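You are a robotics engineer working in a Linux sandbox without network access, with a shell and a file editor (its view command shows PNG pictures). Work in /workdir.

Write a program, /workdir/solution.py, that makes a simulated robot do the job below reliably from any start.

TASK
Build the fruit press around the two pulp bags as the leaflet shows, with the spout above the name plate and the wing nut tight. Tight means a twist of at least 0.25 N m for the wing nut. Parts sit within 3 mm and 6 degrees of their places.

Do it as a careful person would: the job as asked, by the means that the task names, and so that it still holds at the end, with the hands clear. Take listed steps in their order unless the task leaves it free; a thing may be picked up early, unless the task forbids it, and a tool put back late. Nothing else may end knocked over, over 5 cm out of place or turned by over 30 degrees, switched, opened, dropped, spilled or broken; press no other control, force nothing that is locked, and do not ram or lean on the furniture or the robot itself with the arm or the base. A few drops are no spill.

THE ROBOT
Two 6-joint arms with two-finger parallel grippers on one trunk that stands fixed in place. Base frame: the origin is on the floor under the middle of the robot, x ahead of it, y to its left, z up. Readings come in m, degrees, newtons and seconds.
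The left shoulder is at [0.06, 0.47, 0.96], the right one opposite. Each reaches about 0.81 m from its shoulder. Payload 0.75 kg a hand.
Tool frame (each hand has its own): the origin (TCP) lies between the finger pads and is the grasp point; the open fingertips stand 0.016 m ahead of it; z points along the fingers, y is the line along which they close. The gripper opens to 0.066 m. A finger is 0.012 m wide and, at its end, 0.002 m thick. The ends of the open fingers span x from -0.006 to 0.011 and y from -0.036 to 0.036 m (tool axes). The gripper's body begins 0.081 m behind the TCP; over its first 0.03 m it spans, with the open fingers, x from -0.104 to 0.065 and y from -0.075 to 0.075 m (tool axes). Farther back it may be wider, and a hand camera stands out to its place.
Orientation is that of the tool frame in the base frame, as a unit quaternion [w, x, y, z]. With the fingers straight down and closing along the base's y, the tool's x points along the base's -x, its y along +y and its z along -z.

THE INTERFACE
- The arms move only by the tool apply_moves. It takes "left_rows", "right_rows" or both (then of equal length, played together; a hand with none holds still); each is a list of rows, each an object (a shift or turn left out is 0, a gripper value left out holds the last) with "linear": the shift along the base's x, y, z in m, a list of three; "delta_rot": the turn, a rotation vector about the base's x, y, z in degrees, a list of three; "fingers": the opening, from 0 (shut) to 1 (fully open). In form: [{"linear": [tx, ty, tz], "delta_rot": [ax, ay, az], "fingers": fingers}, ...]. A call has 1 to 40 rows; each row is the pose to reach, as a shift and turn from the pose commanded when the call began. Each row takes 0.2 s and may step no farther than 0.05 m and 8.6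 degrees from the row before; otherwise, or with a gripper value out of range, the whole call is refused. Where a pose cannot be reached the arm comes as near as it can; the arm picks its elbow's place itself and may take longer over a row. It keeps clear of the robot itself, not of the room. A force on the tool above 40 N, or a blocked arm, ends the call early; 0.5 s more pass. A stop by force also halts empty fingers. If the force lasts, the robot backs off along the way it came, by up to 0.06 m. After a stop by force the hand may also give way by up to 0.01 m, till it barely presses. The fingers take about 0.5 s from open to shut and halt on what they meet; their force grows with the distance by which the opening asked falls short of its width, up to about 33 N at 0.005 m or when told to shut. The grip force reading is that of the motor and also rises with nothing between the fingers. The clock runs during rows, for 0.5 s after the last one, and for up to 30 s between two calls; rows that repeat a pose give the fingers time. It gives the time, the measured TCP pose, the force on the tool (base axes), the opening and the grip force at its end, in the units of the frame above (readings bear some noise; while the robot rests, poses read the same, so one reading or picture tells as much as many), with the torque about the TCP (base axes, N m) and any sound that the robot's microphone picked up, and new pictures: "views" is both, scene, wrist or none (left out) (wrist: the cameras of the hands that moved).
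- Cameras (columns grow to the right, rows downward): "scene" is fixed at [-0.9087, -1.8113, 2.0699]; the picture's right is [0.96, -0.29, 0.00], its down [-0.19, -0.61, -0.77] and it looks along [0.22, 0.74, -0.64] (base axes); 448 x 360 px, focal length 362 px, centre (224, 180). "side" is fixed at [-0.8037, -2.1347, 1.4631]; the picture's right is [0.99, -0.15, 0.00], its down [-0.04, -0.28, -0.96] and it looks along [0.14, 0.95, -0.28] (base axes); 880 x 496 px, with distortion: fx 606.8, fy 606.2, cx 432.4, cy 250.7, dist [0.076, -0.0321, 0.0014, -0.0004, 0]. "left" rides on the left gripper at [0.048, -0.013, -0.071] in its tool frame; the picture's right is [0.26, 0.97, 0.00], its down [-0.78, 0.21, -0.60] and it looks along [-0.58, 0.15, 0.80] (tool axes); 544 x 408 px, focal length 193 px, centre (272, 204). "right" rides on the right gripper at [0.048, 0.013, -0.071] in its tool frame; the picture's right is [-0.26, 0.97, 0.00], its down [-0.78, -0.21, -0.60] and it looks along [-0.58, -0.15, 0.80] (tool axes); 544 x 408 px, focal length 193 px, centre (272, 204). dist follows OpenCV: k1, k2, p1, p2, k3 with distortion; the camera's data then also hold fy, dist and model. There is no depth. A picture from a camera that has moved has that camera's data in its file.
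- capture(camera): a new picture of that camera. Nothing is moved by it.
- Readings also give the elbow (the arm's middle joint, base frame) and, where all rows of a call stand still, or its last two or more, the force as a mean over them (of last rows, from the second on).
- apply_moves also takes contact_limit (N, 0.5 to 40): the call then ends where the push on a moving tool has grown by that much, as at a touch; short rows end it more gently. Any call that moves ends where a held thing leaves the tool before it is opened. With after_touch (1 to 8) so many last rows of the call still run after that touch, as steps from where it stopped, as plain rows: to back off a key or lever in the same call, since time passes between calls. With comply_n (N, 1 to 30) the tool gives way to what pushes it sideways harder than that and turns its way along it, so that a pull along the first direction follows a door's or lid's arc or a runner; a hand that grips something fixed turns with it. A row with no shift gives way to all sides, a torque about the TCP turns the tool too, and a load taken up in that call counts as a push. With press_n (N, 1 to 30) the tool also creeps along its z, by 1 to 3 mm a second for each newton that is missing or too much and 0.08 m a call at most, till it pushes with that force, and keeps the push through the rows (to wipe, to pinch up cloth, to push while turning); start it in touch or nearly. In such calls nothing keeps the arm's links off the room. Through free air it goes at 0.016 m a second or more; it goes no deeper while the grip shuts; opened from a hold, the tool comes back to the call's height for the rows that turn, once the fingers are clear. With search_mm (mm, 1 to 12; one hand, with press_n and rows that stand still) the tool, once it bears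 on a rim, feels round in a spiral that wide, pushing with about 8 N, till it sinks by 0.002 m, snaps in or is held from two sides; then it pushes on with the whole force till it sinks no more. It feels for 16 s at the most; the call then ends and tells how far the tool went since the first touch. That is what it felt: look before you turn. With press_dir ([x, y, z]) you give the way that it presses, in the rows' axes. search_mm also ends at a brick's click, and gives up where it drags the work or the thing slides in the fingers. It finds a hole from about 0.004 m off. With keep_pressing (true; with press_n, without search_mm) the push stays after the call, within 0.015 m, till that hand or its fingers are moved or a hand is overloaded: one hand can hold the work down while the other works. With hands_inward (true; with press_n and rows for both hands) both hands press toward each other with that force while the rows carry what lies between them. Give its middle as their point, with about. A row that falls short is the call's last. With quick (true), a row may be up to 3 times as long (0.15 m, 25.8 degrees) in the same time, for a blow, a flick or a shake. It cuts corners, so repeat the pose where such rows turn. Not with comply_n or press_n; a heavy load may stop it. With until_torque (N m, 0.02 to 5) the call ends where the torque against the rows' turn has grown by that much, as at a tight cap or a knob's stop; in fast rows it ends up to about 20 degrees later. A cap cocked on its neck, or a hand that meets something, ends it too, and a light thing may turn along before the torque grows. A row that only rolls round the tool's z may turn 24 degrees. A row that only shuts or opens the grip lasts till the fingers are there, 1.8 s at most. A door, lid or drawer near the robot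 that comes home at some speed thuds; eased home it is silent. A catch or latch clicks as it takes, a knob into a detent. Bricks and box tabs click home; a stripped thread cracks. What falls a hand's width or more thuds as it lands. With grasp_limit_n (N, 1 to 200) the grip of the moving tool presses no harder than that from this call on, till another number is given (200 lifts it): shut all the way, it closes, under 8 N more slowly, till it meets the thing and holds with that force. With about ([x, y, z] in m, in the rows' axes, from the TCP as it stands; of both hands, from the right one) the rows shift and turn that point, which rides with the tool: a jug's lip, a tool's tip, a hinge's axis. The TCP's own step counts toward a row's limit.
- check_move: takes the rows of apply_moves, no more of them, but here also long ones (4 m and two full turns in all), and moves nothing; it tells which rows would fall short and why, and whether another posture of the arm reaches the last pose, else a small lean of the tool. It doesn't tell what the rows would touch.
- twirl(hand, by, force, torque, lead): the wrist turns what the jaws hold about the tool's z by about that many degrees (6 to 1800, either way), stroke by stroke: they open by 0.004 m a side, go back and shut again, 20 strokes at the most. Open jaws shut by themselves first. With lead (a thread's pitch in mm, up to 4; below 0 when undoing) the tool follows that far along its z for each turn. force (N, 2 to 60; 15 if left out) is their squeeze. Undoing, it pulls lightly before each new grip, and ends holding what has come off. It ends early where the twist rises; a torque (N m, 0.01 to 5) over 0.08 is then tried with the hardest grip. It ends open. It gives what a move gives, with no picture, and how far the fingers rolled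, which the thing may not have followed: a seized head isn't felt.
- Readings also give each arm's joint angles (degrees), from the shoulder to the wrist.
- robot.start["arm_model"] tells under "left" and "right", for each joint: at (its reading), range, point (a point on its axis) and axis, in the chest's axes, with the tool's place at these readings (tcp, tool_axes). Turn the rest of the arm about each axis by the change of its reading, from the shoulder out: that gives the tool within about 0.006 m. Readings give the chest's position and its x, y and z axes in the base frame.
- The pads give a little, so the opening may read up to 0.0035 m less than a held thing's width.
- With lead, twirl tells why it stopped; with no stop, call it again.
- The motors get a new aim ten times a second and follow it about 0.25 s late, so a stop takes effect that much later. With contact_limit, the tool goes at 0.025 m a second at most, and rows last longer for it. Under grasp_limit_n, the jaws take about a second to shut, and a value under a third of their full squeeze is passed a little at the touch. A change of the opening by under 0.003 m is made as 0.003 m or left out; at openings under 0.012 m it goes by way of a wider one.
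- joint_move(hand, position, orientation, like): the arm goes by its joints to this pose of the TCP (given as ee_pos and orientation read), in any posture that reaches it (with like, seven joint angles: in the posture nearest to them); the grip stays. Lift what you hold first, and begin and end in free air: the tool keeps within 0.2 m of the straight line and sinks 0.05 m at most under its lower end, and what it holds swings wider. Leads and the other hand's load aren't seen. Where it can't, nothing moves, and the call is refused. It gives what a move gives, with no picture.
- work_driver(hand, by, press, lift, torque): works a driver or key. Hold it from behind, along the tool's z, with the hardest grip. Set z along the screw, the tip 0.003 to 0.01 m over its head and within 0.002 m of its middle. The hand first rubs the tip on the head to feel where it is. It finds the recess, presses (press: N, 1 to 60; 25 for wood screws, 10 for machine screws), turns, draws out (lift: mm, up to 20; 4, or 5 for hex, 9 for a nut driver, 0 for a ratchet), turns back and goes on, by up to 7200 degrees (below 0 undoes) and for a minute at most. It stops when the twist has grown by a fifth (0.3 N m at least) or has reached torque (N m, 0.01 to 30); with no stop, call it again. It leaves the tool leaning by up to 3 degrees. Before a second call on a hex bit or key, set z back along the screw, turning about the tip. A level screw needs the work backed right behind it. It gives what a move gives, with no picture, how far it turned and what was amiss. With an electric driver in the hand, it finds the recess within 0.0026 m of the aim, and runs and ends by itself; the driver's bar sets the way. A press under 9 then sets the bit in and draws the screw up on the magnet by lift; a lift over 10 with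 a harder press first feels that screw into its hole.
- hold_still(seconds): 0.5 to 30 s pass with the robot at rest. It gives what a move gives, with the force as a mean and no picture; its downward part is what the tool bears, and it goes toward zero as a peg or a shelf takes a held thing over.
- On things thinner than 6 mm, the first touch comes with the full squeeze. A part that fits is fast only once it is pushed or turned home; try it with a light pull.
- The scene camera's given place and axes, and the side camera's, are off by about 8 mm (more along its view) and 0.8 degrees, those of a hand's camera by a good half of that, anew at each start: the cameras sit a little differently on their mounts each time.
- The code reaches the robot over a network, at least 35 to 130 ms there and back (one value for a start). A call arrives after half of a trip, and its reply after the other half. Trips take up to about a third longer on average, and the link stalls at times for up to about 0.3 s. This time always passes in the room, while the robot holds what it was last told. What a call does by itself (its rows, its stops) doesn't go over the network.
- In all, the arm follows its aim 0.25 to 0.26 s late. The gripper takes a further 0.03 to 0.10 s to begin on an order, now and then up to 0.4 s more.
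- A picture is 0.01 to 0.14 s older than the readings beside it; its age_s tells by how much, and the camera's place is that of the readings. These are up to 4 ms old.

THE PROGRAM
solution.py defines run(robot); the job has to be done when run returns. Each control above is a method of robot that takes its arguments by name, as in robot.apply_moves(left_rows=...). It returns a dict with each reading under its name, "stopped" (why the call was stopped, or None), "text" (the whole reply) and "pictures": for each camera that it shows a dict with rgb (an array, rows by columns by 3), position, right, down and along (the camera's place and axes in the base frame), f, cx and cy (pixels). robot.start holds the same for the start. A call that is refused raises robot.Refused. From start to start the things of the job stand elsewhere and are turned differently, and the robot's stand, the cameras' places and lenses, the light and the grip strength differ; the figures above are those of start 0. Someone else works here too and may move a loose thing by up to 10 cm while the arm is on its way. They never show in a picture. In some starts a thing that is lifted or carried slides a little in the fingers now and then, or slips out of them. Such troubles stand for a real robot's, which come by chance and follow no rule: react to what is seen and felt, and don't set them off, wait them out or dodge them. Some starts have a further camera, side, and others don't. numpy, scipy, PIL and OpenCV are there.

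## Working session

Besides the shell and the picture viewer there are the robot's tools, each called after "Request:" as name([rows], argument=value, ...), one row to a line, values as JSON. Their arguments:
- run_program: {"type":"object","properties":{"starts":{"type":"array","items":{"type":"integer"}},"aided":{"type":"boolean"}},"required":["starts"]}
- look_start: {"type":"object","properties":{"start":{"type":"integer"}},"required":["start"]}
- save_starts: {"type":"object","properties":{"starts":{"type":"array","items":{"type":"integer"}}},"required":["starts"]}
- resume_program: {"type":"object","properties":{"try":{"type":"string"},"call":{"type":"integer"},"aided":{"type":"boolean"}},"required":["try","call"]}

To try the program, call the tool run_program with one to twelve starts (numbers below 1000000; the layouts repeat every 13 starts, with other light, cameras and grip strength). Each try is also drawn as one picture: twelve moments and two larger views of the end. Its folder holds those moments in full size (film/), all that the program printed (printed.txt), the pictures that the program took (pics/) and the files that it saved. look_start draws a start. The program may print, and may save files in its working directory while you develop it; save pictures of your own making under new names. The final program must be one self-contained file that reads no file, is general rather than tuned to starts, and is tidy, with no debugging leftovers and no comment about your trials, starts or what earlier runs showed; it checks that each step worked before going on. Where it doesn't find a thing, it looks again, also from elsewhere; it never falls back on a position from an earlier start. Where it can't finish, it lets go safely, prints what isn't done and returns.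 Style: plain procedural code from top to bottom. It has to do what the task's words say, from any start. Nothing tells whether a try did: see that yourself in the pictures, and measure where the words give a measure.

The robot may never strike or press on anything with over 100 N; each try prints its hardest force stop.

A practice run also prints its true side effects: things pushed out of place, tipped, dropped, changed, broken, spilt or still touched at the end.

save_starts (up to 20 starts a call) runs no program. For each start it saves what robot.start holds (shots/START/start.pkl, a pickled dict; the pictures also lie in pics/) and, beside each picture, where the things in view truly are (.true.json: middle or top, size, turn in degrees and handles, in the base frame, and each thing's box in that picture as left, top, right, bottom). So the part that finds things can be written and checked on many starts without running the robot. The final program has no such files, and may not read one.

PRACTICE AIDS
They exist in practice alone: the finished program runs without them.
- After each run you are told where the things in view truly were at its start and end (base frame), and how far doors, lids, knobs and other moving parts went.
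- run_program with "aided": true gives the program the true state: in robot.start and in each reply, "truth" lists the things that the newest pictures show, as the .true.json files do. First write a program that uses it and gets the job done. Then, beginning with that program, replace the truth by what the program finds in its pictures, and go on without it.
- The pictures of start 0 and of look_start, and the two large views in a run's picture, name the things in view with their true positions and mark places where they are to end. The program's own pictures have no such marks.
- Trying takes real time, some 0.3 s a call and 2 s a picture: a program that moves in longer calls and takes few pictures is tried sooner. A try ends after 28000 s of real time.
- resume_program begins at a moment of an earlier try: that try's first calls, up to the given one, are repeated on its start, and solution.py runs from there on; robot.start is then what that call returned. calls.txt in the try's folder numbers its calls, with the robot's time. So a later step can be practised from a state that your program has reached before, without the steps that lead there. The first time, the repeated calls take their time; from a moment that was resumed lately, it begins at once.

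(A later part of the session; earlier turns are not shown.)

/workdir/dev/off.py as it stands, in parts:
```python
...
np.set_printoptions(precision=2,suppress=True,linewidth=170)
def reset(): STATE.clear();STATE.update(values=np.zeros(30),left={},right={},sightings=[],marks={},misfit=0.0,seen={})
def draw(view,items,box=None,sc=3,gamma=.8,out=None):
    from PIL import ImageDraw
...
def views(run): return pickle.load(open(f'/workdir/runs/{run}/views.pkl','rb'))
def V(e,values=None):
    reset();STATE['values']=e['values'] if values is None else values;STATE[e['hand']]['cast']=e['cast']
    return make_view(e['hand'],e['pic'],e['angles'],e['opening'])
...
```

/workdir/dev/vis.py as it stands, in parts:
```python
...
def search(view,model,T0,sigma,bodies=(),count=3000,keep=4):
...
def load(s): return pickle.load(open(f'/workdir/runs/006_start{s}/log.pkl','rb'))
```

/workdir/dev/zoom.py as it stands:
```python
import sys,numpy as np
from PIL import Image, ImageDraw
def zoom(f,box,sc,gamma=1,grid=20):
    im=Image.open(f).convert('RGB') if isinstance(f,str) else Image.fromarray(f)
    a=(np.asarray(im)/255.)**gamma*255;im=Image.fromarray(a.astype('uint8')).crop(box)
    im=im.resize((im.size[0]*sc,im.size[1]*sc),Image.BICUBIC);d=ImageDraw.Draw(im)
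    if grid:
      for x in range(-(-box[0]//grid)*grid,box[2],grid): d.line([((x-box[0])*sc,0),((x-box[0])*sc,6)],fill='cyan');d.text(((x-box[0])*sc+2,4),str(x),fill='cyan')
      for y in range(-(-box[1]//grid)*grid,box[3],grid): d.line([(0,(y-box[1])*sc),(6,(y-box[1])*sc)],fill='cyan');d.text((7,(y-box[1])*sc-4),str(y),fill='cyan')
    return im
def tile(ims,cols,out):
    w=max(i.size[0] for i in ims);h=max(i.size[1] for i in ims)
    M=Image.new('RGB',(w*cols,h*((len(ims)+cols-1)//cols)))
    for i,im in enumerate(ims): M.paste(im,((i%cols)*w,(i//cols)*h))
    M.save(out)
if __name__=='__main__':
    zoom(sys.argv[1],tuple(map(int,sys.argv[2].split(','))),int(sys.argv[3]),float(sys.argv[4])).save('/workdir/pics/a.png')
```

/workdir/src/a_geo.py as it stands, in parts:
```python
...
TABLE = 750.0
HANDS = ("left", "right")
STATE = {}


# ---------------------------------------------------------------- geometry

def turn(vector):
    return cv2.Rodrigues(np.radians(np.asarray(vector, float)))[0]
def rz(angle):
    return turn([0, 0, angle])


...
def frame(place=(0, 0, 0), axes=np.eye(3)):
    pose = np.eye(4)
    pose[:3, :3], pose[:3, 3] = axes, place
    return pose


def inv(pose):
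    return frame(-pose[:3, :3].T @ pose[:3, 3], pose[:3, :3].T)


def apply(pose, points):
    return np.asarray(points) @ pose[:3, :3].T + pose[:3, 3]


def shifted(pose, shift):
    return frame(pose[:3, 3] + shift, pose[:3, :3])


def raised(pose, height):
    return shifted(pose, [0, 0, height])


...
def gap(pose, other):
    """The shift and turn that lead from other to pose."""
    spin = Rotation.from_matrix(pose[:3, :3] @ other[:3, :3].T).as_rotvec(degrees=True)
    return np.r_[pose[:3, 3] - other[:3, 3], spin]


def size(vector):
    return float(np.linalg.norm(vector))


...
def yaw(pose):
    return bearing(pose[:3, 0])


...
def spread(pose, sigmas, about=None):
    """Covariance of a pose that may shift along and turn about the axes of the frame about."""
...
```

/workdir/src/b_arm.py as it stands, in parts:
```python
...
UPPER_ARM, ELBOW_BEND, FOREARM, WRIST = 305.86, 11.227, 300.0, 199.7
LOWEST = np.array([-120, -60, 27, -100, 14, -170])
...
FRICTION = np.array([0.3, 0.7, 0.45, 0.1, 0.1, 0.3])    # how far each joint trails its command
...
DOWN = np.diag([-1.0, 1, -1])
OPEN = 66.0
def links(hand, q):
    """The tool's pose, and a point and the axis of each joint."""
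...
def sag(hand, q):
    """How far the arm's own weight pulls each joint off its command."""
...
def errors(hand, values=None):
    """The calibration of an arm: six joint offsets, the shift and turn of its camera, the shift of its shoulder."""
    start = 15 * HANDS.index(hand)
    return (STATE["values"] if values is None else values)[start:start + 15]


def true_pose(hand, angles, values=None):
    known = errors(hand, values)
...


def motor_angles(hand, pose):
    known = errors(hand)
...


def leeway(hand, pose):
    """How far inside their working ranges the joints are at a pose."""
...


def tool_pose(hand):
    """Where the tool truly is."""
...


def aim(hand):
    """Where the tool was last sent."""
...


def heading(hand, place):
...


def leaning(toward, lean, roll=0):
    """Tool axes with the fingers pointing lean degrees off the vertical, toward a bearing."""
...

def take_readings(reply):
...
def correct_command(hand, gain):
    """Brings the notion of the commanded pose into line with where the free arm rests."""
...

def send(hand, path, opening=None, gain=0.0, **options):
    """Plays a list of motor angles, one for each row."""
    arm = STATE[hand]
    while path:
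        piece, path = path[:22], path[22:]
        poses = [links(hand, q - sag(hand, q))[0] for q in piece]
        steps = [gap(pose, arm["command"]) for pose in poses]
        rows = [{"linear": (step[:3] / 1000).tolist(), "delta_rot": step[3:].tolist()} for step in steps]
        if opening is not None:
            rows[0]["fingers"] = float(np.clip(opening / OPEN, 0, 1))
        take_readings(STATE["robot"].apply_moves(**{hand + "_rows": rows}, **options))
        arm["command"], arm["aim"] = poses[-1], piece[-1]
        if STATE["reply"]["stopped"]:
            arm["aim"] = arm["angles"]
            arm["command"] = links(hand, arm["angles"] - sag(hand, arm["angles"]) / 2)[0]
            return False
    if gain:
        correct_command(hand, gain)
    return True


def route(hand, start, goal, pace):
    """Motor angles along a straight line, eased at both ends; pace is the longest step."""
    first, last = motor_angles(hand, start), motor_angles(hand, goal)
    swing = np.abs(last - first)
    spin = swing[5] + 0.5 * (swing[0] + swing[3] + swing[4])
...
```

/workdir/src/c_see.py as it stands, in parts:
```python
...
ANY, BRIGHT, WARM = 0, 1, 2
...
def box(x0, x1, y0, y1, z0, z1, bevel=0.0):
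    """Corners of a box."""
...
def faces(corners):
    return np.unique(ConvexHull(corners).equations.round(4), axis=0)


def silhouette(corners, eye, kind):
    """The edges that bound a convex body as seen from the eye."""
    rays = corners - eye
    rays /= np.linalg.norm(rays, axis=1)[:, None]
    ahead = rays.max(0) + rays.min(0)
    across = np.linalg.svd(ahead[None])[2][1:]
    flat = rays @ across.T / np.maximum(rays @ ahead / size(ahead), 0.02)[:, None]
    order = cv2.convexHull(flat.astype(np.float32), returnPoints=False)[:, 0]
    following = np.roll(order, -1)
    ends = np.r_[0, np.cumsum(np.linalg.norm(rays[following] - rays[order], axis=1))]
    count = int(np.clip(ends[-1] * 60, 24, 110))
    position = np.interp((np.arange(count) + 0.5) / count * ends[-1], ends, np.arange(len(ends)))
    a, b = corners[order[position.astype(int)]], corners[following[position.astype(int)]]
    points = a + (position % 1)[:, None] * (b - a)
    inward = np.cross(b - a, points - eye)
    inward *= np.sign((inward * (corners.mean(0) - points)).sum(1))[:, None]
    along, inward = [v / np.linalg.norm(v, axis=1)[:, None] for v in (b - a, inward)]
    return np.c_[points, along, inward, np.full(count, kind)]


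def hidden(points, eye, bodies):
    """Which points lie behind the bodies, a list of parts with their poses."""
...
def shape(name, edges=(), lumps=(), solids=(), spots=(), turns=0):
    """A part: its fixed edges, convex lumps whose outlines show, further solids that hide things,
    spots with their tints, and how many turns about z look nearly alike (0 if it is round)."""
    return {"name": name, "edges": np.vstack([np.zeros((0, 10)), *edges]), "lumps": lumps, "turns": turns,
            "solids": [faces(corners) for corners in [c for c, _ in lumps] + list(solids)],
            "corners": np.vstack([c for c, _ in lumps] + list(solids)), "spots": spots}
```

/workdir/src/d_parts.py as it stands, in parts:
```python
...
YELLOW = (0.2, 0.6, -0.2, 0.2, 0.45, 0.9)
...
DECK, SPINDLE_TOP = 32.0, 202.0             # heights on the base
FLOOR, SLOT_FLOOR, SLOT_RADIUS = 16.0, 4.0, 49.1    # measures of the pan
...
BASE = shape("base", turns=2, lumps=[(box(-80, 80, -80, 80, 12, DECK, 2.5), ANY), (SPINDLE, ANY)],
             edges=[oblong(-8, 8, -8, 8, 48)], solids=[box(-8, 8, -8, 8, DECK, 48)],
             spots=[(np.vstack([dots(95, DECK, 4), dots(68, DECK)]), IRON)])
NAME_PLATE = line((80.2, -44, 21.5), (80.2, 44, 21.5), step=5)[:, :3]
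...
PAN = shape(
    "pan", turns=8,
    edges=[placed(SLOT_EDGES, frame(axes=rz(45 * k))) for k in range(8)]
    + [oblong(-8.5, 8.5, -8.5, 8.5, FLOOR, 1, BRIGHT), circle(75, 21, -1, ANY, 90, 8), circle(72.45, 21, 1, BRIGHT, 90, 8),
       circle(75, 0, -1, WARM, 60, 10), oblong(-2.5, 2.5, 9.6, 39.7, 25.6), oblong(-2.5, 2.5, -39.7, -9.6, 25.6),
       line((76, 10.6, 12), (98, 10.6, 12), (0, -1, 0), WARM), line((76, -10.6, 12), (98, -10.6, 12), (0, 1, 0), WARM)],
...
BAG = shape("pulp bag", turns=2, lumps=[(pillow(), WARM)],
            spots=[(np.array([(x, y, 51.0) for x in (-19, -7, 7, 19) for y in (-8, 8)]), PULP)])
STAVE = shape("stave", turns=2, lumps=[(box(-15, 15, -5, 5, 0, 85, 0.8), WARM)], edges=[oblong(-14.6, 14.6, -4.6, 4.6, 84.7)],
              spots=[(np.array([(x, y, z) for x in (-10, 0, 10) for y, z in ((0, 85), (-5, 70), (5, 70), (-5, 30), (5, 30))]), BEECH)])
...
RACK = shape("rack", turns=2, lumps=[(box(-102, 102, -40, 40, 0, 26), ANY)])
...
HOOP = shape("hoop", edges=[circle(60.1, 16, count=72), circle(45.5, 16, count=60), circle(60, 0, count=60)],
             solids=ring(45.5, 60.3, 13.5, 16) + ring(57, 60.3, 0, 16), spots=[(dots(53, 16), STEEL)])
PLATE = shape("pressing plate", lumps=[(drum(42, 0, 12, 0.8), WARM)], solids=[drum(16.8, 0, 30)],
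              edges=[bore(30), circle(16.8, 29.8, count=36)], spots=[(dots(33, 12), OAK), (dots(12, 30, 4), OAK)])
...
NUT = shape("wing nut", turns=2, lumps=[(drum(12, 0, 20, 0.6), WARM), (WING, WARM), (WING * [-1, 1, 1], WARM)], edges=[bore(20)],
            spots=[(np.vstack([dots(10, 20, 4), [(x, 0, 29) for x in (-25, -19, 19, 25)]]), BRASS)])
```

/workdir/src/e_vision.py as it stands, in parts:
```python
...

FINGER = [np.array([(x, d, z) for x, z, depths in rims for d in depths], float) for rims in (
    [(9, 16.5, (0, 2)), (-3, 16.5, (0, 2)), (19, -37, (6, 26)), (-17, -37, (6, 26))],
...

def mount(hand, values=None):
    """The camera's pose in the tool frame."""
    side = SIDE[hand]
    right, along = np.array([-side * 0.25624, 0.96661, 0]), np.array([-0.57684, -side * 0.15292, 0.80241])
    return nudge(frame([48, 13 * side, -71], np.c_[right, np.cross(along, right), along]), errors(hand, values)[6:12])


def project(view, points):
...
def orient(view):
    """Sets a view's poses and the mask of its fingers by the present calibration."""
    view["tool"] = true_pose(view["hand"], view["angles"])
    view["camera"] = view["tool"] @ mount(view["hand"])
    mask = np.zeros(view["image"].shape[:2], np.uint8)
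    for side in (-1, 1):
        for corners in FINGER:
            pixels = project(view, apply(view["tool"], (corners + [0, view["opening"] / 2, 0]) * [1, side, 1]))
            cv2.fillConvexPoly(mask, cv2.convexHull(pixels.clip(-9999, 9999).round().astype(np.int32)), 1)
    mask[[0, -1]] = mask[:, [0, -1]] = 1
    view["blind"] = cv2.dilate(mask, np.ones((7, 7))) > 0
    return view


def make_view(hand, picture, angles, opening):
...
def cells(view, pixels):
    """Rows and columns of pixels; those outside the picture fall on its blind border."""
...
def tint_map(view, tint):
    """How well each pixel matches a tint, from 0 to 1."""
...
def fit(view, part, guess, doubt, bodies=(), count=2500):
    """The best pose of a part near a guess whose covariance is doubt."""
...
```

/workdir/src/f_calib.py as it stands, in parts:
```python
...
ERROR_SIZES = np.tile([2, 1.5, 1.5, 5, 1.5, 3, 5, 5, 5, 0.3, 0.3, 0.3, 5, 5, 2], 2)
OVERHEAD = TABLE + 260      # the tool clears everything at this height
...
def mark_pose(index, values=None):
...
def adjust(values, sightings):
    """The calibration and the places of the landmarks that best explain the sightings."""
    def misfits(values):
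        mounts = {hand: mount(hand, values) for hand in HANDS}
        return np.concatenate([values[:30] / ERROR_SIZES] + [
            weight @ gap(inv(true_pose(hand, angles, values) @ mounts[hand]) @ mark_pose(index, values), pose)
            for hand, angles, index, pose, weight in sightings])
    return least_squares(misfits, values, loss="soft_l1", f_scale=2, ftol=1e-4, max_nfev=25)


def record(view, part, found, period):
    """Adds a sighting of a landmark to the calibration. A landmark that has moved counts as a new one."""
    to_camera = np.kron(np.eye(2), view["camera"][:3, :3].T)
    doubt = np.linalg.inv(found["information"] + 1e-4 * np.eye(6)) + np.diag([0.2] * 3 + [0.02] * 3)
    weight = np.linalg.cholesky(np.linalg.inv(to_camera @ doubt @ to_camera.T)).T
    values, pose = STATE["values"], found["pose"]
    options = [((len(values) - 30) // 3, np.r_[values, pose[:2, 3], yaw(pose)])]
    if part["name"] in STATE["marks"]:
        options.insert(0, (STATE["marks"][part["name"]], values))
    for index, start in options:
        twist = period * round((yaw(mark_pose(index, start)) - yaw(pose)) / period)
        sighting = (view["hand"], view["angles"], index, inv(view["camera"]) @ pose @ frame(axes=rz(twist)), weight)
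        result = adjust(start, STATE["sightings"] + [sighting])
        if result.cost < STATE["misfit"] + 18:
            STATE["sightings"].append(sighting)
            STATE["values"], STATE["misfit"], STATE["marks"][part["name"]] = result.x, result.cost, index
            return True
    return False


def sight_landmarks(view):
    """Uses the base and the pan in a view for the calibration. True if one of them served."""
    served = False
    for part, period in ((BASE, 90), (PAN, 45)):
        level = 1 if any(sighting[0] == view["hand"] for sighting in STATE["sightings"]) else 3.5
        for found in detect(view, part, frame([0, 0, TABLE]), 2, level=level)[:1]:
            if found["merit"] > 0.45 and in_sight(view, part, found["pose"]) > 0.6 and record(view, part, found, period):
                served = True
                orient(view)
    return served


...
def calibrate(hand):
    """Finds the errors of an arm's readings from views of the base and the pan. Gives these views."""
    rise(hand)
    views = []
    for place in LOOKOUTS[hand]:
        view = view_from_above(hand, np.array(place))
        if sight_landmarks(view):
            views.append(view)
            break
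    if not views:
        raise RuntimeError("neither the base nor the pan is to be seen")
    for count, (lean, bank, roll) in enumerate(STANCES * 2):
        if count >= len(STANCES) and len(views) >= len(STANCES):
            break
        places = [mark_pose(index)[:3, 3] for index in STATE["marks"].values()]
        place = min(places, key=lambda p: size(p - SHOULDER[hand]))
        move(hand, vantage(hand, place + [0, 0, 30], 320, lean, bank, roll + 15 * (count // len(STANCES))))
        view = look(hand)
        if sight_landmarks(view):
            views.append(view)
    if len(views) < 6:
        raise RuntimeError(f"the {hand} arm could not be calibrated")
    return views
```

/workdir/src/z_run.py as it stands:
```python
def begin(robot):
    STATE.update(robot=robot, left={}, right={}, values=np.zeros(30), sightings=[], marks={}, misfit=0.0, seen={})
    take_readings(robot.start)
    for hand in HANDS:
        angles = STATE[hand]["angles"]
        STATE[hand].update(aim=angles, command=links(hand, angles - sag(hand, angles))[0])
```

```bash
cd /workdir && python - <<'E'
def sub(f,a,b):
    s=open(f).read();assert a in s,(f,a);open(f,'w').write(s.replace(a,b))
# finger model moves to the parts
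s=open('src/e_vision.py').read();i=s.index('FINGER = ');j=s.index('def mount')
open('src/e_vision.py','w').write(s[:i]+s[j:])
sub('src/e_vision.py','''    for side in (-1, 1):
        for corners in FINGER:
            pixels = project(view, apply(view["tool"], (corners + [0, view["opening"] / 2, 0]) * [1, side, 1]))
            cv2.fillConvexPoly(mask, cv2.convexHull(pixels.clip(-9999, 9999).round().astype(np.int32)), 1)
''','''    for corners in jaws(view["opening"]):
        pixels = project(view, apply(view["tool"], corners))
        cv2.fillConvexPoly(mask, cv2.convexHull(pixels.clip(-9999, 9999).round().astype(np.int32)), 1)
''')
open('src/d_parts.py','a').write('''# The gripper in the tool frame: the middle between the fingertips, the pieces of a finger, and the body.
TIP = np.array([3.5, 0, 16])
FINGER = [np.array([(x, depth, z) for x, z, depths in rims for depth in depths], float) for rims in (
    [(8.7, 16, (0, 1.8)), (-1.1, 16, (0, 1.8)), (19, -36, (5.15, 25)), (-19.7, -36, (5.15, 25))],
    [(19, -36, (5, 27)), (25, -42, (6, 28)), (27, -49, (7, 28)), (25, -55, (7, 28)), (19, -58, (8, 28)),
     (-25, -58, (8, 28)), (-25, -51, (7, 28)), (-20, -36, (5, 27))],
    [(x, z, (8, 28)) for x in (-22, 19) for z in (-58, -81)])]
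GRIPPER = [box(-17, 22, -75, 75, -108, -81), box(40, 66, -24, 24, -92, -66), box(22, 66, -24, 24, -125, -85),
           box(-104, -17, -28, 28, -145, -103), box(-35, 35, -35, 35, -235, -105)]


def jaws(opening):
    """The convex pieces of both fingers, the tips first."""
    return [(corners + [0, opening / 2, 0]) * [1, side, 1] for corners in FINGER for side in (-1, 1)]

''')
sub('src/c_see.py','''def silhouette(''','''def cloud(pieces):
    """Points some 5 mm apart on the surface of convex pieces."""
    weights = np.random.default_rng(0).dirichlet([0.4] * 3, 500)
    points = np.vstack([(weights[:4000 // len(c)] @ c[ConvexHull(c).simplices]).reshape(-1, 3) for c in pieces])
    return points[np.unique(points // 5 @ [1, 1e3, 1e6], return_index=True)[1]]


def silhouette(''')
sub('src/c_see.py','''    return {"name": name, "edges": np.vstack([np.zeros((0, 10)), *edges]), "lumps": lumps, "turns": turns,
            "solids": [faces(corners) for corners in [c for c, _ in lumps] + list(solids)],
            "corners": np.vstack([c for c, _ in lumps] + list(solids)), "spots": spots}
''','''    pieces = [corners for corners, _ in lumps] + list(solids)
    return {"name": name, "edges": np.vstack([np.zeros((0, 10)), *edges]), "lumps": lumps, "spots": spots, "turns": turns,
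            "solids": [faces(corners) for corners in pieces], "corners": np.vstack(pieces), "cloud": cloud(pieces)}
''')
sub('src/c_see.py','''    return np.unique(ConvexHull(corners).equations.round(4), axis=0)
''','''    return np.unique(ConvexHull(corners).equations.round(4), axis=0)
''')
# calibration with the fingers
sub('src/f_calib.py','''        return np.concatenate([values[:30] / ERROR_SIZES] + [
            weight @ gap(inv(true_pose(hand, angles, values) @ mounts[hand]) @ mark_pose(index, values), pose)
            for hand, angles, index, pose, weight in sightings])
''','''        rows = [values[:30] / ERROR_SIZES]
        for hand, angles, index, pose, weight in sightings:
            from_tool = frame() if index is None else inv(true_pose(hand, angles, values)) @ mark_pose(index, values)
            rows.append(weight @ gap(inv(mounts[hand]) @ from_tool, pose))
        return np.concatenate(rows)
''')
s=open('src/f_calib.py').read();i=s.index('def record');j=s.index('def sight_landmarks')
s=s[:i]+'''def record(view, found, index, values, twist=0):
    """Adds a sighting of a landmark, or with no index of the fingers, to the calibration, unless it is at odds with it."""
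    to_camera = np.kron(np.eye(2), view["camera"][:3, :3].T)
    doubt = np.linalg.inv(found["information"] + 1e-4 * np.eye(6)) + np.diag([0.2] * 3 + [0.02] * 3)
    weight = np.linalg.cholesky(np.linalg.inv(to_camera @ doubt @ to_camera.T)).T
    pose = inv(view["camera"]) @ found["pose"] @ frame(axes=rz(twist))
    sightings = STATE["sightings"] + [(view["hand"], view["angles"], index, pose, weight)]
    result = adjust(values, sightings)
    if result.cost > STATE["misfit"] + 18:
        return False
    STATE.update(sightings=sightings, values=result.x, misfit=result.cost)
    return True


def record_landmark(view, part, found, period):
    """A landmark that is not where it was counts as a new one."""
    values, pose = STATE["values"], found["pose"]
    options = [((len(values) - 30) // 3, np.r_[values, pose[:2, 3], yaw(pose)])]
    if part["name"] in STATE["marks"]:
        options.insert(0, (STATE["marks"][part["name"]], values))
    for index, start in options:
        if record(view, found, index, start, period * round((yaw(mark_pose(index, start)) - yaw(pose)) / period)):
            STATE["marks"][part["name"]] = index
            return True
    return False


def sight_fingers(views):
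    """Ties the camera to the fingertips, which stand out in the median of many views."""
    last = views[-1]
    picture = {"rgb": np.median([view["image"] for view in views], 0), "f": last["focal"],
               "cx": last["centre"][0] + 0.5, "cy": last["centre"][1] + 0.5}
    view = make_view(last["hand"], picture, last["angles"], last["opening"])
    view["blind"][1:-1, 1:-1] = False
    pieces = jaws(np.median([view["opening"] for view in views]))
    tips = shape("fingers", lumps=[(corners, ANY) for corners in pieces[:2]], solids=[c + [0, 0, 5] for c in pieces[2:]])
    record(view, fit(view, tips, view["tool"], spread(view["tool"], [2, 2, 3, 0.3, 0.3, 0.3])), None, STATE["values"])


'''+s[j:]
s=s.replace('and record(view, part, found, period)','and record_landmark(view, part, found, period)')
s=s.replace('''arm could not be calibrated")
    return views''','''arm could not be calibrated")
    sight_fingers(views)
    return views''')
open('src/f_calib.py','w').write(s)
sub('src/b_arm.py','''        rows = [{"linear"''','''        count = int(max(size(steps[0][:3]) / 40, size(steps[0][3:]) / 7)) + 1
        steps = [steps[0] * k / count for k in range(1, count)] + steps
        rows = [{"linear"''')
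E
cd dev && cat > g4.py <<'E'
from off import *
ims=[]
for s in (0,3,5,8):
    W=views(f'008_start{s}');ck=pickle.load(open(f'../runs/008_start{s}/ck_cal.pkl','rb'))[0]
    VV=[V(e,ck['values']) for e in W if e['who'] in('calibrate','view_from_above') and e['call']<56]
    STATE.clear();STATE.update(ck)
    for h in HANDS:
        a=errors(h).copy();m=STATE['misfit'];sight_fingers([orient(v) for v in VV if v['hand']==h]);print(s,h,a[6:12],errors(h)[6:12],round(STATE['misfit']-m,1))
    B=mark_pose(STATE['marks']['base']);sc=[]
    for k in range(4):
        P=B@frame(axes=rz(90*k));t=0
        for v in VV:
            orient(v);pts=apply(P,NAME_PLATE);at=cells(v,project(v,pts));sh=~v['blind'][at]&~hidden(pts,v['camera'][:3,3],[(BASE,P)]);t+=tint_map(v,YELLOW)[at][sh].sum()
        sc.append((round(yaw(P)),round(float(t),1)))
    print(B[:2,3],sc)
E
time python g4.py; grep -h -A3 '"press base"' ../shots/{0,3,5,8}/pics/*scene.true.json | head -5
```

```text
0 left [ 7.95  0.51 -3.99  0.09 -0.03 -0.03] [ 8.2   0.43 -4.47  0.07 -0.07 -0.04] 0.3
0 right [ 9.48  5.76 -2.49 -0.05 -0.06 -0.02] [ 9.26  5.86 -1.68 -0.02 -0.02 -0.14] 1.1
[546.72  24.39] [(-178, 86.3), (-88, 9.3), (2, 0.0), (92, 8.9)]
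3 left [-3.39  6.41  5.64 -0.15  0.04 -0.02] [-3.04  6.47  6.62 -0.13 -0.01 -0.13] 1.3
3 right [ 3.89 -0.24 -3.16  0.39 -0.15  0.02] [ 4.1  -0.51 -0.23  0.35 -0.18  0.04] 5.5
[ 557.65 -189.99] [(93, 7.5), (-177, 93.0), (-87, 3.8), (3, 0.0)]
5 left [-1.    4.19  6.66  0.13 -0.21 -0.03] [-1.36  4.07  6.94  0.14 -0.16 -0.24] 0.6
5 right [ 1.64 -1.88 -6.36 -0.2   0.19  0.02] [ 1.76 -1.6  -5.66 -0.13  0.18 -0.18] 1.5
[518.24 -74.85] [(-85, 9.2), (5, 1.8), (95, 7.1), (-175, 72.6)]
8 left [ 3.02  6.39  0.8   0.06  0.11 -0.05] [ 3.06  6.77  1.41  0.16  0.1  -0.3 ] 1.4
8 right [-4.54  3.92 -1.85 -0.02 -0.27 -0.01] [-4.61  4.04 -0.61  0.01 -0.24 -0.15] 1.2
[491.42 -70.8 ] [(-72, 5.5), (18, 3.1), (108, 7.2), (-162, 61.9)]
{"time_s": 0.0, "things": [{"name": "press base", "centre": [0.547, 0.023, 0.851], "size": [0.16, 0.16, 0.202], "yaw": -88.0, "tilt": 0, "foot_top_z": [0.75, 0.952], "box": [335, 105, 363, 126]}, {"name": "juice pan", "centre": [0.541, 0.205, 0.763], "size": [0.15, 0.173, 0.026], "yaw": -86.0, "tilt": 0, "foot_top_z": [0.75, 0.776], "box": [321, 98, 345, 111]}, {"name": "pulp bag", "centre": [0.634, 0.364, 0.781], "size": [0.056, 0.029, 0.054], "yaw": -2.0, "tilt": 0, "foot_top_z": [0.754, 0.808], "box": [330, 87, 337, 95]}, {"name": "pulp bag", "centre": [0.636, 0.424, 0.781], "size": [0.056, 0.029, 0.054], "yaw": -2.0, "tilt": 0, "foot_top_z": [0.754, 0.808], "box": [326, 84, 334, 91]}, {"name": "basket stave", "centre": [0.557, -0.141, 0.798], "size": [0.03, 0.01, 0.085], "yaw": -71.0, "tilt": 0, "foot_top_z": [0.756, 0.841], "box": [360, 118, 367, 130]}, {"name": "basket stave", "centre": [0.574, -0.19, 0.798], "size": [0.03, 0.01, 0.085], "yaw": -71.0, "tilt": 0, "foot_top_z": [0.756, 0.841], "box": [366, 122, 374, 134]}, {"name": "basket stave", "centre": [0.591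, -0.239, 0.798], "size": [0.03, 0.01, 0.085], "yaw": -71.0, "tilt": 0, "foot_top_z": [0.756, 0.841], "box": [373, 126, 381, 137]}, {"name": "basket stave", "centre": [0.607, -0.288, 0.798], "size": [0.03, 0.01, 0.085], "yaw": -71.0, "tilt": 0, "foot_top_z": [0.756, 0.841], "box": [380, 129, 388, 141]}, {"name": "basket stave", "centre": [0.611, -0.123, 0.798], "size": [0.03, 0.01, 0.085], "yaw": -71.0, "tilt": 0, "foot_top_z": [0.756, 0.841], "box": [365, 116, 372, 127]}, {"name": "basket stave", "centre": [0.627, -0.172, 0.798], "size": [0.03, 0.01, 0.085], "yaw": -71.0, "tilt": 0, "foot_top_z": [0.756, 0.841], "box": [372, 119, 379, 131]}, {"name": "basket stave", "centre": [0.644, -0.221, 0.798], "size": [0.03, 0.01, 0.085], "yaw": -71.0, "tilt": 0, "foot_top_z": [0.756, 0.841], "box": [379, 123, 386, 134]}, {"name": "basket stave", "centre": [0.66, -0.271, 0.798], "size": [0.03, 0.01, 0.085], "yaw": -71.0, "tilt": 0, "foot_top_z": [0.756, 0.841], "box": [386, 126, 393, 138]}, {"name": "basket hoop", "centre": [0.46, 0.425, 0.758], "size": [0.121, 0.121, 0.016], "yaw": -72.0, "tilt": 0, "foot_top_z": [0.75, 0.766], "box": [300, 88, 317, 98]}, {"name": "pressing plate", "centre": [0.496, -0.42, 0.765], "size": [0.084, 0.084, 0.03], "yaw": -75.0, "tilt": 0, "foot_top_z": [0.75, 0.78], "box": [371, 152, 387, 162]}, {"name": "spacer block", "centre": [0.484, -0.102, 0.759], "size": [0.048, 0.046, 0.018], "yaw": -88.0, "tilt": 0, "foot_top_z": [0.75, 0.768], "box": [345, 126, 353, 132]}, {"name": "spacer block", "centre": [0.484, -0.171, 0.759], "size": [0.048, 0.046, 0.018], "yaw": -106.0, "tilt": 0, "foot_top_z": [0.75, 0.768], "box": [350, 131, 358, 138]}]}
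--
{"time_s": 0.0, "things": [{"name": "press base", "centre": [0.561, -0.191, 0.851], "size": [0.16, 0.16, 0.202], "yaw": -86.0, "tilt": 0, "foot_top_z": [0.75, 0.952], "box": [101, 195, 134, 230]}, {"name": "juice pan", "centre": [0.506, 0.014, 0.763], "size": [0.15, 0.173, 0.026], "yaw": -88.0, "tilt": 0, "foot_top_z": [0.75, 0.776], "box": [109, 235, 146, 266]}, {"name": "pulp bag", "centre": [0.711, 0.178, 0.781], "size": [0.056, 0.029, 0.054], "yaw": 14.0, "tilt": 0, "foot_top_z": [0.754, 0.808], "box": [70, 283, 86, 294]}, {"name": "pulp bag", "centre": [0.696, 0.236, 0.781], "size": [0.056, 0.029, 0.054], "yaw": 14.0, "tilt": 0, "foot_top_z": [0.754, 0.808], "box": [72, 296, 88, 307]}, {"name": "basket stave", "centre": [0.564, -0.336, 0.798], "size": [0.03, 0.01, 0.085], "yaw": -89.0, "tilt": 0, "foot_top_z": [0.756, 0.841], "box": [114, 181, 120, 193]}, {"name": "basket stave", "centre": [0.565, -0.388, 0.798], "size": [0.03, 0.01, 0.085], "yaw": -89.0, "tilt": 0, "foot_top_z": [0.756, 0.841], "box": [115, 173, 121, 185]}, {"name": "basket stave", "centre": [0.566, -0.44, 0.798], "size": [0.03, 0.01, 0.085], "yaw": -89.0, "tilt": 0, "foot_top_z": [0.756, 0.841], "box": [115, 166, 121, 177]}, {"name": "basket stave", "centre": [0.567, -0.492, 0.798], "size": [0.03, 0.01, 0.085], "yaw": -89.0, "tilt": 0, "foot_top_z": [0.756, 0.841], "box": [116, 158, 121, 170]}, {"name": "basket stave", "centre": [0.62, -0.335, 0.798], "size": [0.03, 0.01, 0.085], "yaw": -89.0, "tilt": 0, "foot_top_z": [0.756, 0.841], "box": [103, 182, 110, 194]}, {"name": "basket stave", "centre": [0.621, -0.387, 0.798], "size": [0.03, 0.01, 0.085], "yaw": -89.0, "tilt": 0, "foot_top_z": [0.756, 0.841], "box": [104, 174, 110, 186]}, {"name": "basket stave", "centre": [0.622, -0.439, 0.798], "size":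 [0.03, 0.01, 0.085], "yaw": -89.0, "tilt": 0, "foot_top_z": [0.756, 0.841], "box": [105, 167, 111, 179]}, {"name": "basket stave", "centre": [0.623, -0.491, 0.798], "size": [0.03, 0.01, 0.085], "yaw": -89.0, "tilt": 0, "foot_top_z": [0.756, 0.841], "box": [105, 159, 111, 171]}, {"name": "basket hoop", "centre": [0.419, 0.235, 0.758], "size": [0.121, 0.121, 0.016], "yaw": -88.0, "tilt": 0, "foot_top_z": [0.75, 0.766], "box": [131, 280, 159, 308]}, {"name": "pressing plate", "centre": [0.537, -0.585, 0.765], "size": [0.084, 0.084, 0.03], "yaw": -79.0, "tilt": 0, "foot_top_z": [0.75, 0.78], "box": [119, 150, 134, 162]}, {"name": "spacer block", "centre": [0.402, -0.247, 0.759], "size": [0.048, 0.046, 0.018], "yaw": -91.0, "tilt": 0, "foot_top_z": [0.75, 0.768], "box": [145, 197, 153, 203]}, {"name": "spacer block", "centre": [0.49, -0.349, 0.759], "size": [0.048, 0.046, 0.018], "yaw": -91.0, "tilt": 0, "foot_top_z": [0.75, 0.768], "box": [128, 184, 138, 192]}]}
--
{"time_s": 0.0, "things": [{"name": "press base", "centre": [0.523, -0.067, 0.851], "size": [0.16, 0.16, 0.202], "yaw": -84.0, "tilt": 0, "foot_top_z": [0.75, 0.952], "box": [245, 266, 286, 308]}, {"name": "juice pan", "centre": [0.545, 0.111, 0.763], "size": [0.15, 0.173, 0.026], "yaw": -90.0, "tilt": 0, "foot_top_z": [0.75, 0.776], "box": [287, 269, 319, 307]}, {"name": "pulp bag", "centre": [0.648, 0.262, 0.781], "size": [0.056, 0.029, 0.054], "yaw": 6.0, "tilt": 0, "foot_top_z": [0.754, 0.808], "box": [335, 299, 346, 313]}, {"name": "pulp bag", "centre": [0.642, 0.321, 0.781], "size": [0.056, 0.029, 0.054], "yaw": 6.0, "tilt": 0, "foot_top_z": [0.754, 0.808], "box": [347, 296, 359, 310]}, {"name": "basket stave", "centre": [0.591, -0.237, 0.798], "size": [0.03, 0.01, 0.085], "yaw": -97.0, "tilt": 0, "foot_top_z":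 [0.756, 0.841], "box": [229, 303, 236, 308]}, {"name": "basket stave", "centre": [0.585, -0.288, 0.798], "size": [0.03, 0.01, 0.085], "yaw": -97.0, "tilt": 0, "foot_top_z": [0.756, 0.841], "box": [217, 303, 224, 308]}, {"name": "basket stave", "centre": [0.578, -0.34, 0.798], "size": [0.03, 0.01, 0.085], "yaw": -97.0, "tilt": 0, "foot_top_z": [0.756, 0.841], "box": [205, 303, 213, 308]}, {"name": "basket stave", "centre": [0.572, -0.392, 0.798], "size": [0.03, 0.01, 0.085], "yaw": -97.0, "tilt": 0, "foot_top_z": [0.756, 0.841], "box": [194, 303, 202, 308]}, {"name": "basket stave", "centre": [0.647, -0.244, 0.798], "size": [0.03, 0.01, 0.085], "yaw": -97.0, "tilt": 0, "foot_top_z": [0.756, 0.841]}, {"name": "basket stave", "centre": [0.64, -0.295, 0.798], "size": [0.03, 0.01, 0.085], "yaw": -97.0, "tilt": 0, "foot_top_z": [0.756, 0.841]}, {"name": "basket stave", "centre": [0.634, -0.347, 0.798], "size": [0.03, 0.01, 0.085], "yaw": -97.0, "tilt": 0, "foot_top_z": [0.756, 0.841]}, {"name": "basket stave", "centre": [0.628, -0.398, 0.798], "size": [0.03, 0.01, 0.085], "yaw": -97.0, "tilt": 0, "foot_top_z": [0.756, 0.841]}, {"name": "basket hoop", "centre": [0.48, 0.294, 0.758], "size": [0.121, 0.121, 0.016], "yaw": -67.0, "tilt": 0, "foot_top_z": [0.75, 0.766], "box": [321, 257, 347, 282]}, {"name": "pressing plate", "centre": [0.532, -0.521, 0.765], "size": [0.084, 0.084, 0.03], "yaw": -66.0, "tilt": 0, "foot_top_z": [0.75, 0.78], "box": [161, 292, 180, 311]}, {"name": "spacer block", "centre": [0.384, -0.112, 0.759], "size": [0.048, 0.046, 0.018], "yaw": -69.0, "tilt": 0, "foot_top_z": [0.75, 0.768], "box": [246, 255, 256, 265]}, {"name": "spacer block", "centre": [0.38, -0.203, 0.759], "size": [0.048, 0.046, 0.018], "yaw": -86.0, "tilt": 0, "foot_top_z": [0.75, 0.768],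 "box": [228, 256, 238, 266]}]}
real	0m11.992s
user	0m11.846s
sys	0m0.393s
```

```bash
cd /workdir && cat > dev/sub.py <<'E'
def sub(f,a,b):
    f='/workdir/src/'+f;s=open(f).read();assert s.count(a)==1,(f,a,s.count(a));open(f,'w').write(s.replace(a,b))
def redo(f,name,new):
    """replaces a top-level function"""
    import re
    f='/workdir/src/'+f;s=open(f).read();i=s.index('def '+name+'(');m=re.search(r'\n\n+(?=\S)|\n*\Z',s[i:]);j=i+m.start()
    open(f,'w').write(s[:i]+new.strip('\n')+s[j:] if new else s[:i]+s[i+m.end():])
E
cd dev && python - <<'E'
from sub import *
sub('a_geo.py','''STATE = {}
''','''STATE = {}


class Mishap(Exception):
    """Something did not go as meant; the step can be tried again."""
''')
redo('b_arm.py','send','''
def send(hand, path, opening=None, gain=0.0, **options):
    """Plays a list of motor angles, one for each row. False if the torque asked for ended it."""
    arm = STATE[hand]
    while path:
        piece, path = path[:22], path[22:]
        poses = [links(hand, q - sag(hand, q))[0] for q in piece]
        steps = [gap(pose, arm["command"]) for pose in poses]
        count = int(max(size(steps[0][:3]) / 40, size(steps[0][3:]) / 7)) + 1
        steps = [steps[0] * k / count for k in range(1, count)] + steps
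        rows = [{"linear": (step[:3] / 1000).tolist(), "delta_rot": step[3:].tolist()} for step in steps]
        if opening is not None:
            rows[0]["fingers"] = float(np.clip(opening / OPEN, 0, 1))
        take_readings(STATE["robot"].apply_moves(**{hand + "_rows": rows}, **options))
        arm["command"], arm["aim"] = poses[-1], piece[-1]
        if STATE["reply"]["stopped"]:
            arm["aim"] = arm["angles"]
            arm["command"] = links(hand, arm["angles"] - sag(hand, arm["angles"]) / 2)[0]
            if "until_torque" in options:
                return False
            raise Mishap(STATE["reply"]["stopped"])
    if gain:
        correct_command(hand, gain)
    return True
''')
redo('b_arm.py','move','''
def move(hand, *goals, pace=30.0, opening=None, free=True, **options):
    """Moves the tool through poses, leading each joint by its friction. free says that it ends touching nothing."""
    path, start = [STATE[hand]["aim"]], aim(hand)
    for goal in goals:
        path += route(hand, start, goal, pace)[1:]
        start = goal
    rows, lead = [path[0]], np.zeros(6)
    for before, q in zip(path, path[1:]):
        lead = np.clip(lead + 4 * (q - before), -1, 1)
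        rows.append(q + lead * FRICTION)
    return send(hand, rows + [rows[-1], rows[-1], path[-1]], opening, 0.5 * free, **options)
''')
redo('b_arm.py','settle','''
def shake(hand, goal, gain=0.0):
    """Shakes the joints free of their friction."""
    q = motor_angles(hand, goal)
    send(hand, [q + (-1) ** k * (2.4 - 0.2 * k) * FRICTION * [1, 1, -1, 1, 1, 1] for k in range(13)], gain=gain)


def settle(hand, goal, within=0.7):
    """Brings the free tool to rest near a goal."""
    if size(gap(goal, aim(hand))) > 4:
        move(hand, goal, pace=10)
    for gain in (0.9, 0.6, 0.6, 0.6):
        shake(hand, goal, gain)
        if size(gap(tool_pose(hand), goal)[:3] * [1, 1, 0.7]) < within:
            break
''')
redo('f_calib.py','rise','''
def within_reach(hand, pose):
    """A pose drawn in toward the shoulder as far as the arm's reach demands."""
    while motor_angles(hand, pose)[2] < LOWEST[2]:
        pose = shifted(pose, -3 * rz(heading(hand, apply(pose, [0, 0, -WRIST])))[:, 0])
    return pose


def rise(hand, height=OVERHEAD):
    move(hand, within_reach(hand, raised(aim(hand), max(0, height - aim(hand)[2, 3]))))
''')
sub('z_run.py','misfit=0.0, seen={})','misfit=0.0,\n                 loose=[], built=[], press=frame())')
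sub('z_run.py','update(aim=angles,','update(load=None, aim=angles,')
E
cd .. && cat > src/g_plan.py <<'E'
# ---------------------------------------------------------------- room to move

HAND_BODY = shape("gripper", solids=GRIPPER)
HAND_FINGER = shape("finger", solids=FINGER)
STAND_FRONT, STAND_TOP = 175.0, 835.0       # the robot's own stand


def built():
    return [(part, STATE["press"] @ place) for part, place in STATE["built"]]


def bodies(but=None):
    """All things known, or all but the loose one at a pose."""
    return built() + [(part, pose) for part, pose in STATE["loose"] if pose is not but]


def obstacles(things):
    return np.vstack([apply(pose, part["cloud"]) for part, pose in things])


def distance(solids, points):
    return min((points @ planes[:, :3].T + planes[:, 3]).max(1).min(initial=40) for planes in solids)


def clearance(pose, opening, points, load=None):
    """How far the gripper and its load are from the table, the stand and the points. Fingers may come 8 mm nearer."""
    local = apply(inv(pose), points)
    local = local[(np.abs(local + [0, 0, 60]) < [170, 130, 210]).all(1)]
    beside = np.c_[local[:, 0], np.abs(local[:, 1]) - opening / 2, local[:, 2]]
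    corners = apply(pose, HAND_BODY["corners"])
    gaps = [distance(HAND_BODY["solids"], local), distance(HAND_FINGER["solids"], beside) + 8,
            corners[:, 2].min() - TABLE, (corners[:, ::2] - [STAND_FRONT, STAND_TOP]).max(1).min()]
    if load:
        part, held = load
        low, high, local = part["corners"].min(0), part["corners"].max(0), apply(inv(held), local)
        gaps.append(np.maximum(low - local, local - high).max(1).min(initial=40))
    return min(gaps)


def lowest_point(pose, load):
    points = [TIP] if not load else np.vstack([TIP, apply(load[1], load[0]["corners"])])
    return apply(pose, points)[:, 2].min()


def travel(hand, goal, opening=None):
    """Goes up, across and down to a pose, on the lowest way that is clear."""
    arm, points, ways = STATE[hand], obstacles(bodies()), []
    for height in TABLE + np.arange(105, 260, 25):
        vias = [within_reach(hand, raised(pose, max(0, height - lowest_point(pose, arm["load"])))) for pose in (aim(hand), goal)]
        room = min(clearance(true_pose(hand, q), OPEN, points, arm["load"]) for q in route(hand, *vias, 20))
        ways.append((room, vias))
        if room > 18:
            break
    vias = max(ways, key=lambda way: way[0])[1]
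    if size(gap(vias[0], aim(hand))) > 2:
        move(hand, vias[0], pace=20)
    move(hand, vias[1], goal, pace=20 if arm["load"] else 30, opening=opening)


def turned(pose, count=24):
    """A pose with its turns about its own z."""
    return [pose @ frame(axes=rz(360 * k / count)) for k in range(count)]


def easiest(hand, poses, grip, opening, points, lift):
    """Of several poses of a part, the one where a grip has most room, also when lifted. Gives the room and the index."""
    rooms = []
    for pose in poses:
        tool = pose @ grip
        joints = min(leeway(hand, tool), leeway(hand, raised(tool, lift)))
        free = clearance(tool, opening, points) - 5 if joints > 0 else 0
        strain = np.abs(motor_angles(hand, tool)) @ [0, 0, 0, 0.01, 0, 0.003]
        rooms.append(min(joints, free, 8) + 0.03 * min(joints, free, 25) - strain)
    return max(rooms), int(np.argmax(rooms))


E
sed -i 's/,seen={})/,loose=[],built=[],press=frame())/' dev/off.py
cat > dev/f1.py <<'E'
from off import *
reset()
def grip(p,toward,lean):
    A=leaning(toward,lean);return frame(np.array(p)-A@TIP,A)
print({p['name']:len(p['cloud']) for p in (BASE,PAN,BAG,STAVE,HOOP,PLATE,RACK,NUT)})
SL=[frame([0,0,DECK],rz(45*k))@frame([SLOT_RADIUS,0,SLOT_FLOOR],rz(90)) for k in range(8)]
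BG=[frame([s*21.5,0,48],rz(90)) for s in (-1,1)]
for x,y,a in ((310,-100,170),(320,-130,167),(300,-100,172),(330,-150,165),(300,-60,175),(280,-80,176)):
    P=STATE['press']=frame([x,y,TABLE],rz(a));print('--',x,y,a,round(heading('right',[x,y])))
    STATE['built']=[(BASE,frame())];pts=obstacles(built())
    for h in HANDS: print('key',h,{(t,l):round(r,1) for t in (0,90,180,270) for l in (50,55,-50,-55) for r in [float(easiest(h,[P],grip([0,0,39],t,l),30,pts,0)[0])] if r>-3})
    print('pan',{(y_,l):round(r,1) for y_ in (28,-28) for l in (-30,-38,-45,38,45) for r in [float(easiest('left',[raised(P,32)],grip([0,y_,19],-90*np.sign(y_*l),l),15,pts,180)[0])] if r>-3})
    STATE['built']+=[(PAN,frame([0,0,32]))];pts=obstacles(built())
    print('bag',{(k,l):round(r,1) for k in (0,1) for l in (-30,-38,-45,38,45) for r in [float(easiest('left',turned(P@BG[k],2),grip([-14*np.sign(l),0,30],0,l),36,pts,40)[0])] if r>-3})
    STATE['built']+=[(BAG,b) for b in BG];pts=obstacles(built())
    for l in (0,10,20,30,40,45): print('stave',l,np.array([easiest('right',[P@s],grip([0,0,71],90,l),37,pts,25)[0] for s in SL]).round(0),np.array([motor_angles('right',P@s@grip([0,0,71],90,l))[5] for s in SL]).round(0))
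    print('nut',motor_angles('right',frame([x,y,975],DOWN)))
E
cd dev && time python f1.py
```

```text
{'base': 1547, 'pan': 1846, 'pulp bag': 397, 'stave': 344, 'hoop': 720, 'pressing plate': 689, 'rack': 1500, 'wing nut': 182}
-- 310 -100 170 56
key left {(90, 50): 6.8, (90, 55): 7.0, (270, -50): 7.3, (270, -55): 7.2}
key right {(0, 50): 5.7, (0, 55): 5.4, (180, -50): 6.0, (180, -55): 5.7}
pan {(-28, -30): 1.7, (-28, -38): 7.6, (-28, -45): 7.6, (-28, 38): 7.7, (-28, 45): 7.5}
bag {(0, -38): 2.6, (0, -45): 6.1, (0, 38): 7.4, (0, 45): 7.2, (1, -38): 2.6, (1, -45): 6.1, (1, 38): 7.4, (1, 45): 7.1}
stave 0 [8. 8. 8. 8. 8. 8. 8. 8.] [  72.   23.  -27.  -75. -119. -161.  158.  116.]
stave 10 [8. 8. 9. 8. 8. 7. 8. 8.] [  82.   29.  -33.  -85. -126. -163.  160.  123.]
stave 20 [8. 8. 8. 8. 8. 6. 8. 8.] [  94.   40.  -46.  -97. -130. -163.  161.  128.]
stave 30 [ 8.  8.  8.  8.  8. -5. -2.  8.] [ 106.   63.  -68. -108. -133. -162.  160.  131.]
stave 40 [  8.   7.   7.   8.   8. -17. -17.   8.] [ 117.  102. -104. -118. -134. -159.  156.  133.]
stave 45 [  8.   4.   7.   8.   8. -21. -20.   8.] [ 122.  122. -121. -123. -134. -158.  155.  133.]
nut [55.95 18.35 81.5   0.   80.15 55.95]
-- 320 -130 167 53
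key left {(90, 50): 6.9, (90, 55): 7.2, (270, -50): 7.3, (270, -55): 7.3}
key right {(0, 50): 5.7, (0, 55): 5.4, (90, 50): -0.1, (180, -50): 6.0, (180, -55): 5.8, (270, -50): -1.8}
pan {(-28, -30): 1.7, (-28, -38): 7.6, (-28, -45): 7.7, (-28, 38): 7.7, (-28, 45): 7.6}
bag {(0, -38): 2.7, (0, -45): 6.2, (0, 38): 7.4, (0, 45): 7.3, (1, -38): 2.7, (1, -45): 6.1, (1, 38): 7.4, (1, 45): 7.2}
stave 0 [8. 8. 8. 8. 8. 8. 8. 8.] [  71.   23.  -27.  -75. -120. -161.  158.  116.]
stave 10 [8. 8. 9. 8. 8. 6. 8. 8.] [  83.   29.  -34.  -87. -127. -163.  160.  124.]
stave 20 [8. 8. 8. 8. 8. 5. 8. 8.] [  95.   41.  -47.  -99. -132. -164.  161.  129.]
stave 30 [8. 8. 8. 8. 8. 5. 6. 8.] [ 108.   65.  -71. -110. -135. -164.  161.  133.]
stave 40 [  8.   7.   7.   8.   8. -18. -17.   8.] [ 120.  106. -107. -121. -136. -160.  157.  135.]
stave 45 [  8.   2.   7.   8.   8. -21. -21.   8.] [ 125.  125. -124. -125. -137. -159.  155.  135.]
nut [52.59 14.78 86.79  0.   78.43 52.59]
-- 300 -100 172 57
key left {(90, 50): 6.8, (90, 55): 7.0, (270, -50): 7.2, (270, -55): 7.1}
key right {(0, 50): 5.7, (0, 55): 5.4, (180, -50): 6.0, (180, -55): 5.7}
pan {(-28, -30): 1.7, (-28, -38): 7.6, (-28, -45): 7.6, (-28, 38): 7.7, (-28, 45): 7.5}
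bag {(0, -38): 2.6, (0, -45): 6.1, (0, 38): 7.4, (0, 45): 7.2, (1, -38): 2.6, (1, -45): 6.1, (1, 38): 7.4, (1, 45): 7.1}
stave 0 [8. 8. 8. 8. 8. 8. 8. 8.] [  71.   22.  -28.  -76. -120. -162.  157.  115.]
stave 10 [8. 8. 9. 8. 8. 6. 8. 8.] [  82.   28.  -35.  -87. -127. -164.  160.  123.]
stave 20 [8. 8. 8. 8. 8. 5. 8. 8.] [  94.   39.  -47.  -98. -132. -164.  161.  128.]
stave 30 [ 8.  8.  8.  8.  8. -1.  2.  8.] [ 106.   62.  -70. -109. -134. -163.  160.  131.]
stave 40 [  8.   6.   7.   8.   8. -18. -17.   8.] [ 118.  103. -105. -119. -135. -160.  155.  133.]
stave 45 [  8.   2.   7.   8.   8. -21. -20.   8.] [ 123.  124. -122. -124. -135. -159.  154.  133.]
nut [57.03 17.27 83.12  0.   79.61 57.03]
-- 330 -150 165 50
key left {(90, 50): 6.0, (90, 55): 5.9, (270, -50): 6.1, (270, -55): 5.8}
key right {(0, 50): 5.7, (0, 55): 5.4, (90, 50): 3.0, (90, 55): -3.0, (180, 50): -0.4, (180, -50): 6.0, (180, -55): 5.8, (270, -50): 1.5}
pan {(-28, -38): 7.6, (-28, -45): 7.5, (-28, 38): 6.9, (-28, 45): 7.6}
bag {(0, -38): 2.7, (0, -45): 6.2, (0, 38): 4.5, (0, 45): 7.3, (1, -38): 2.7, (1, -45): 6.2, (1, 38): 7.4, (1, 45): 7.3}
stave 0 [8. 8. 8. 8. 8. 8. 8. 8.] [  71.   22.  -28.  -76. -121. -162.  157.  115.]
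stave 10 [8. 8. 9. 8. 8. 5. 8. 8.] [  83.   28.  -36.  -88. -128. -164.  160.  124.]
stave 20 [8. 8. 8. 8. 8. 4. 8. 8.] [  96.   40.  -49. -100. -133. -165.  161.  129.]
stave 30 [8. 8. 8. 8. 8. 5. 8. 8.] [ 109.   65.  -74. -112. -136. -165.  161.  133.]
stave 40 [  8.   7.   7.   8.   8. -12.  -8.   8.] [ 120.  107. -108. -122. -138. -163.  159.  136.]
stave 45 [  8.   0.   7.   8.   8. -22. -21.   8.] [ 126.  127. -124. -126. -138. -160.  154.  136.]
nut [49.84 13.02 89.33  0.   77.65 49.84]
-- 300 -60 175 60
key left {(90, 50): 6.6, (90, 55): -2.4, (270, -50): 7.2}
key right {(0, 50): 4.5, (0, 55): 0.6, (180, -50): 3.4, (180, -55): -0.7}
pan {(-28, -30): 1.7, (-28, -38): 7.5, (-28, -45): 7.4, (-28, 38): 7.6, (-28, 45): 7.4}
bag {(0, -38): 2.6, (0, -45): 6.1, (0, 38): 7.3, (0, 45): 7.1, (1, -38): 2.6, (1, -45): 6.0, (1, 38): 7.3, (1, 45): 7.0}
stave 0 [8. 8. 8. 8. 8. 8. 8. 8.] [  70.   22.  -28.  -76. -120. -162.  157.  115.]
stave 10 [8. 8. 9. 8. 8. 6. 8. 8.] [  80.   27.  -34.  -85. -126. -164.  159.  121.]
stave 20 [ 8.  8.  8.  8.  8. -4.  1.  8.] [  91.   37.  -46.  -96. -129. -163.  159.  125.]
stave 30 [  8.   8.   8.   8.   8. -17. -17.   8.] [ 103.   57.  -66. -106. -131. -162.  156.  128.]
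stave 40 [  8.   6.   7.   8.   8. -17. -17.   8.] [ 114.   96.  -99. -115. -130. -160.  155.  128.]
stave 45 [  8.   6.   7.   8.   4. -21. -20.   8.] [ 119.  118. -116. -120. -129. -159.  153.  128.]
nut [59.66 24.15 72.49  0.   83.36 59.66]
-- 280 -80 176 61
key left {(90, 50): 6.6, (270, -50): 6.2}
key right {(0, 50): 5.7, (0, 55): 5.4, (180, -50): 6.0, (180, -55): 5.7}
pan {(-28, -30): 1.7, (-28, -38): 7.5, (-28, -45): 7.3, (-28, 38): 7.6, (-28, 45): 7.3}
bag {(0, -38): 2.6, (0, -45): 6.1, (0, 38): 7.4, (0, 45): 7.1, (1, -38): 2.6, (1, -45): 6.0, (1, 38): 7.4, (1, 45): 7.0}
stave 0 [8. 8. 8. 8. 8. 8. 8. 8.] [  70.   22.  -28.  -76. -120. -162.  157.  115.]
stave 10 [8. 8. 9. 8. 8. 6. 8. 8.] [  81.   27.  -35.  -87. -127. -164.  159.  122.]
stave 20 [8. 8. 8. 8. 8. 5. 8. 8.] [  93.   38.  -48.  -98. -131. -165.  160.  127.]
stave 30 [  8.   8.   8.   8.   8. -11.  -2.   8.] [ 105.   60.  -70. -109. -134. -163.  159.  131.]
stave 40 [  8.   6.   7.   8.   8. -18. -17.   8.] [ 117.  102. -104. -119. -134. -160.  155.  132.]
stave 45 [  8.   2.   7.   8.   8. -21. -20.   8.] [ 122.  123. -120. -123. -134. -160.  154.  132.]
nut [60.57 18.59 81.13  0.   80.28 60.57]
real	0m1.829s
user	0m1.938s
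sys	0m0.105s
```

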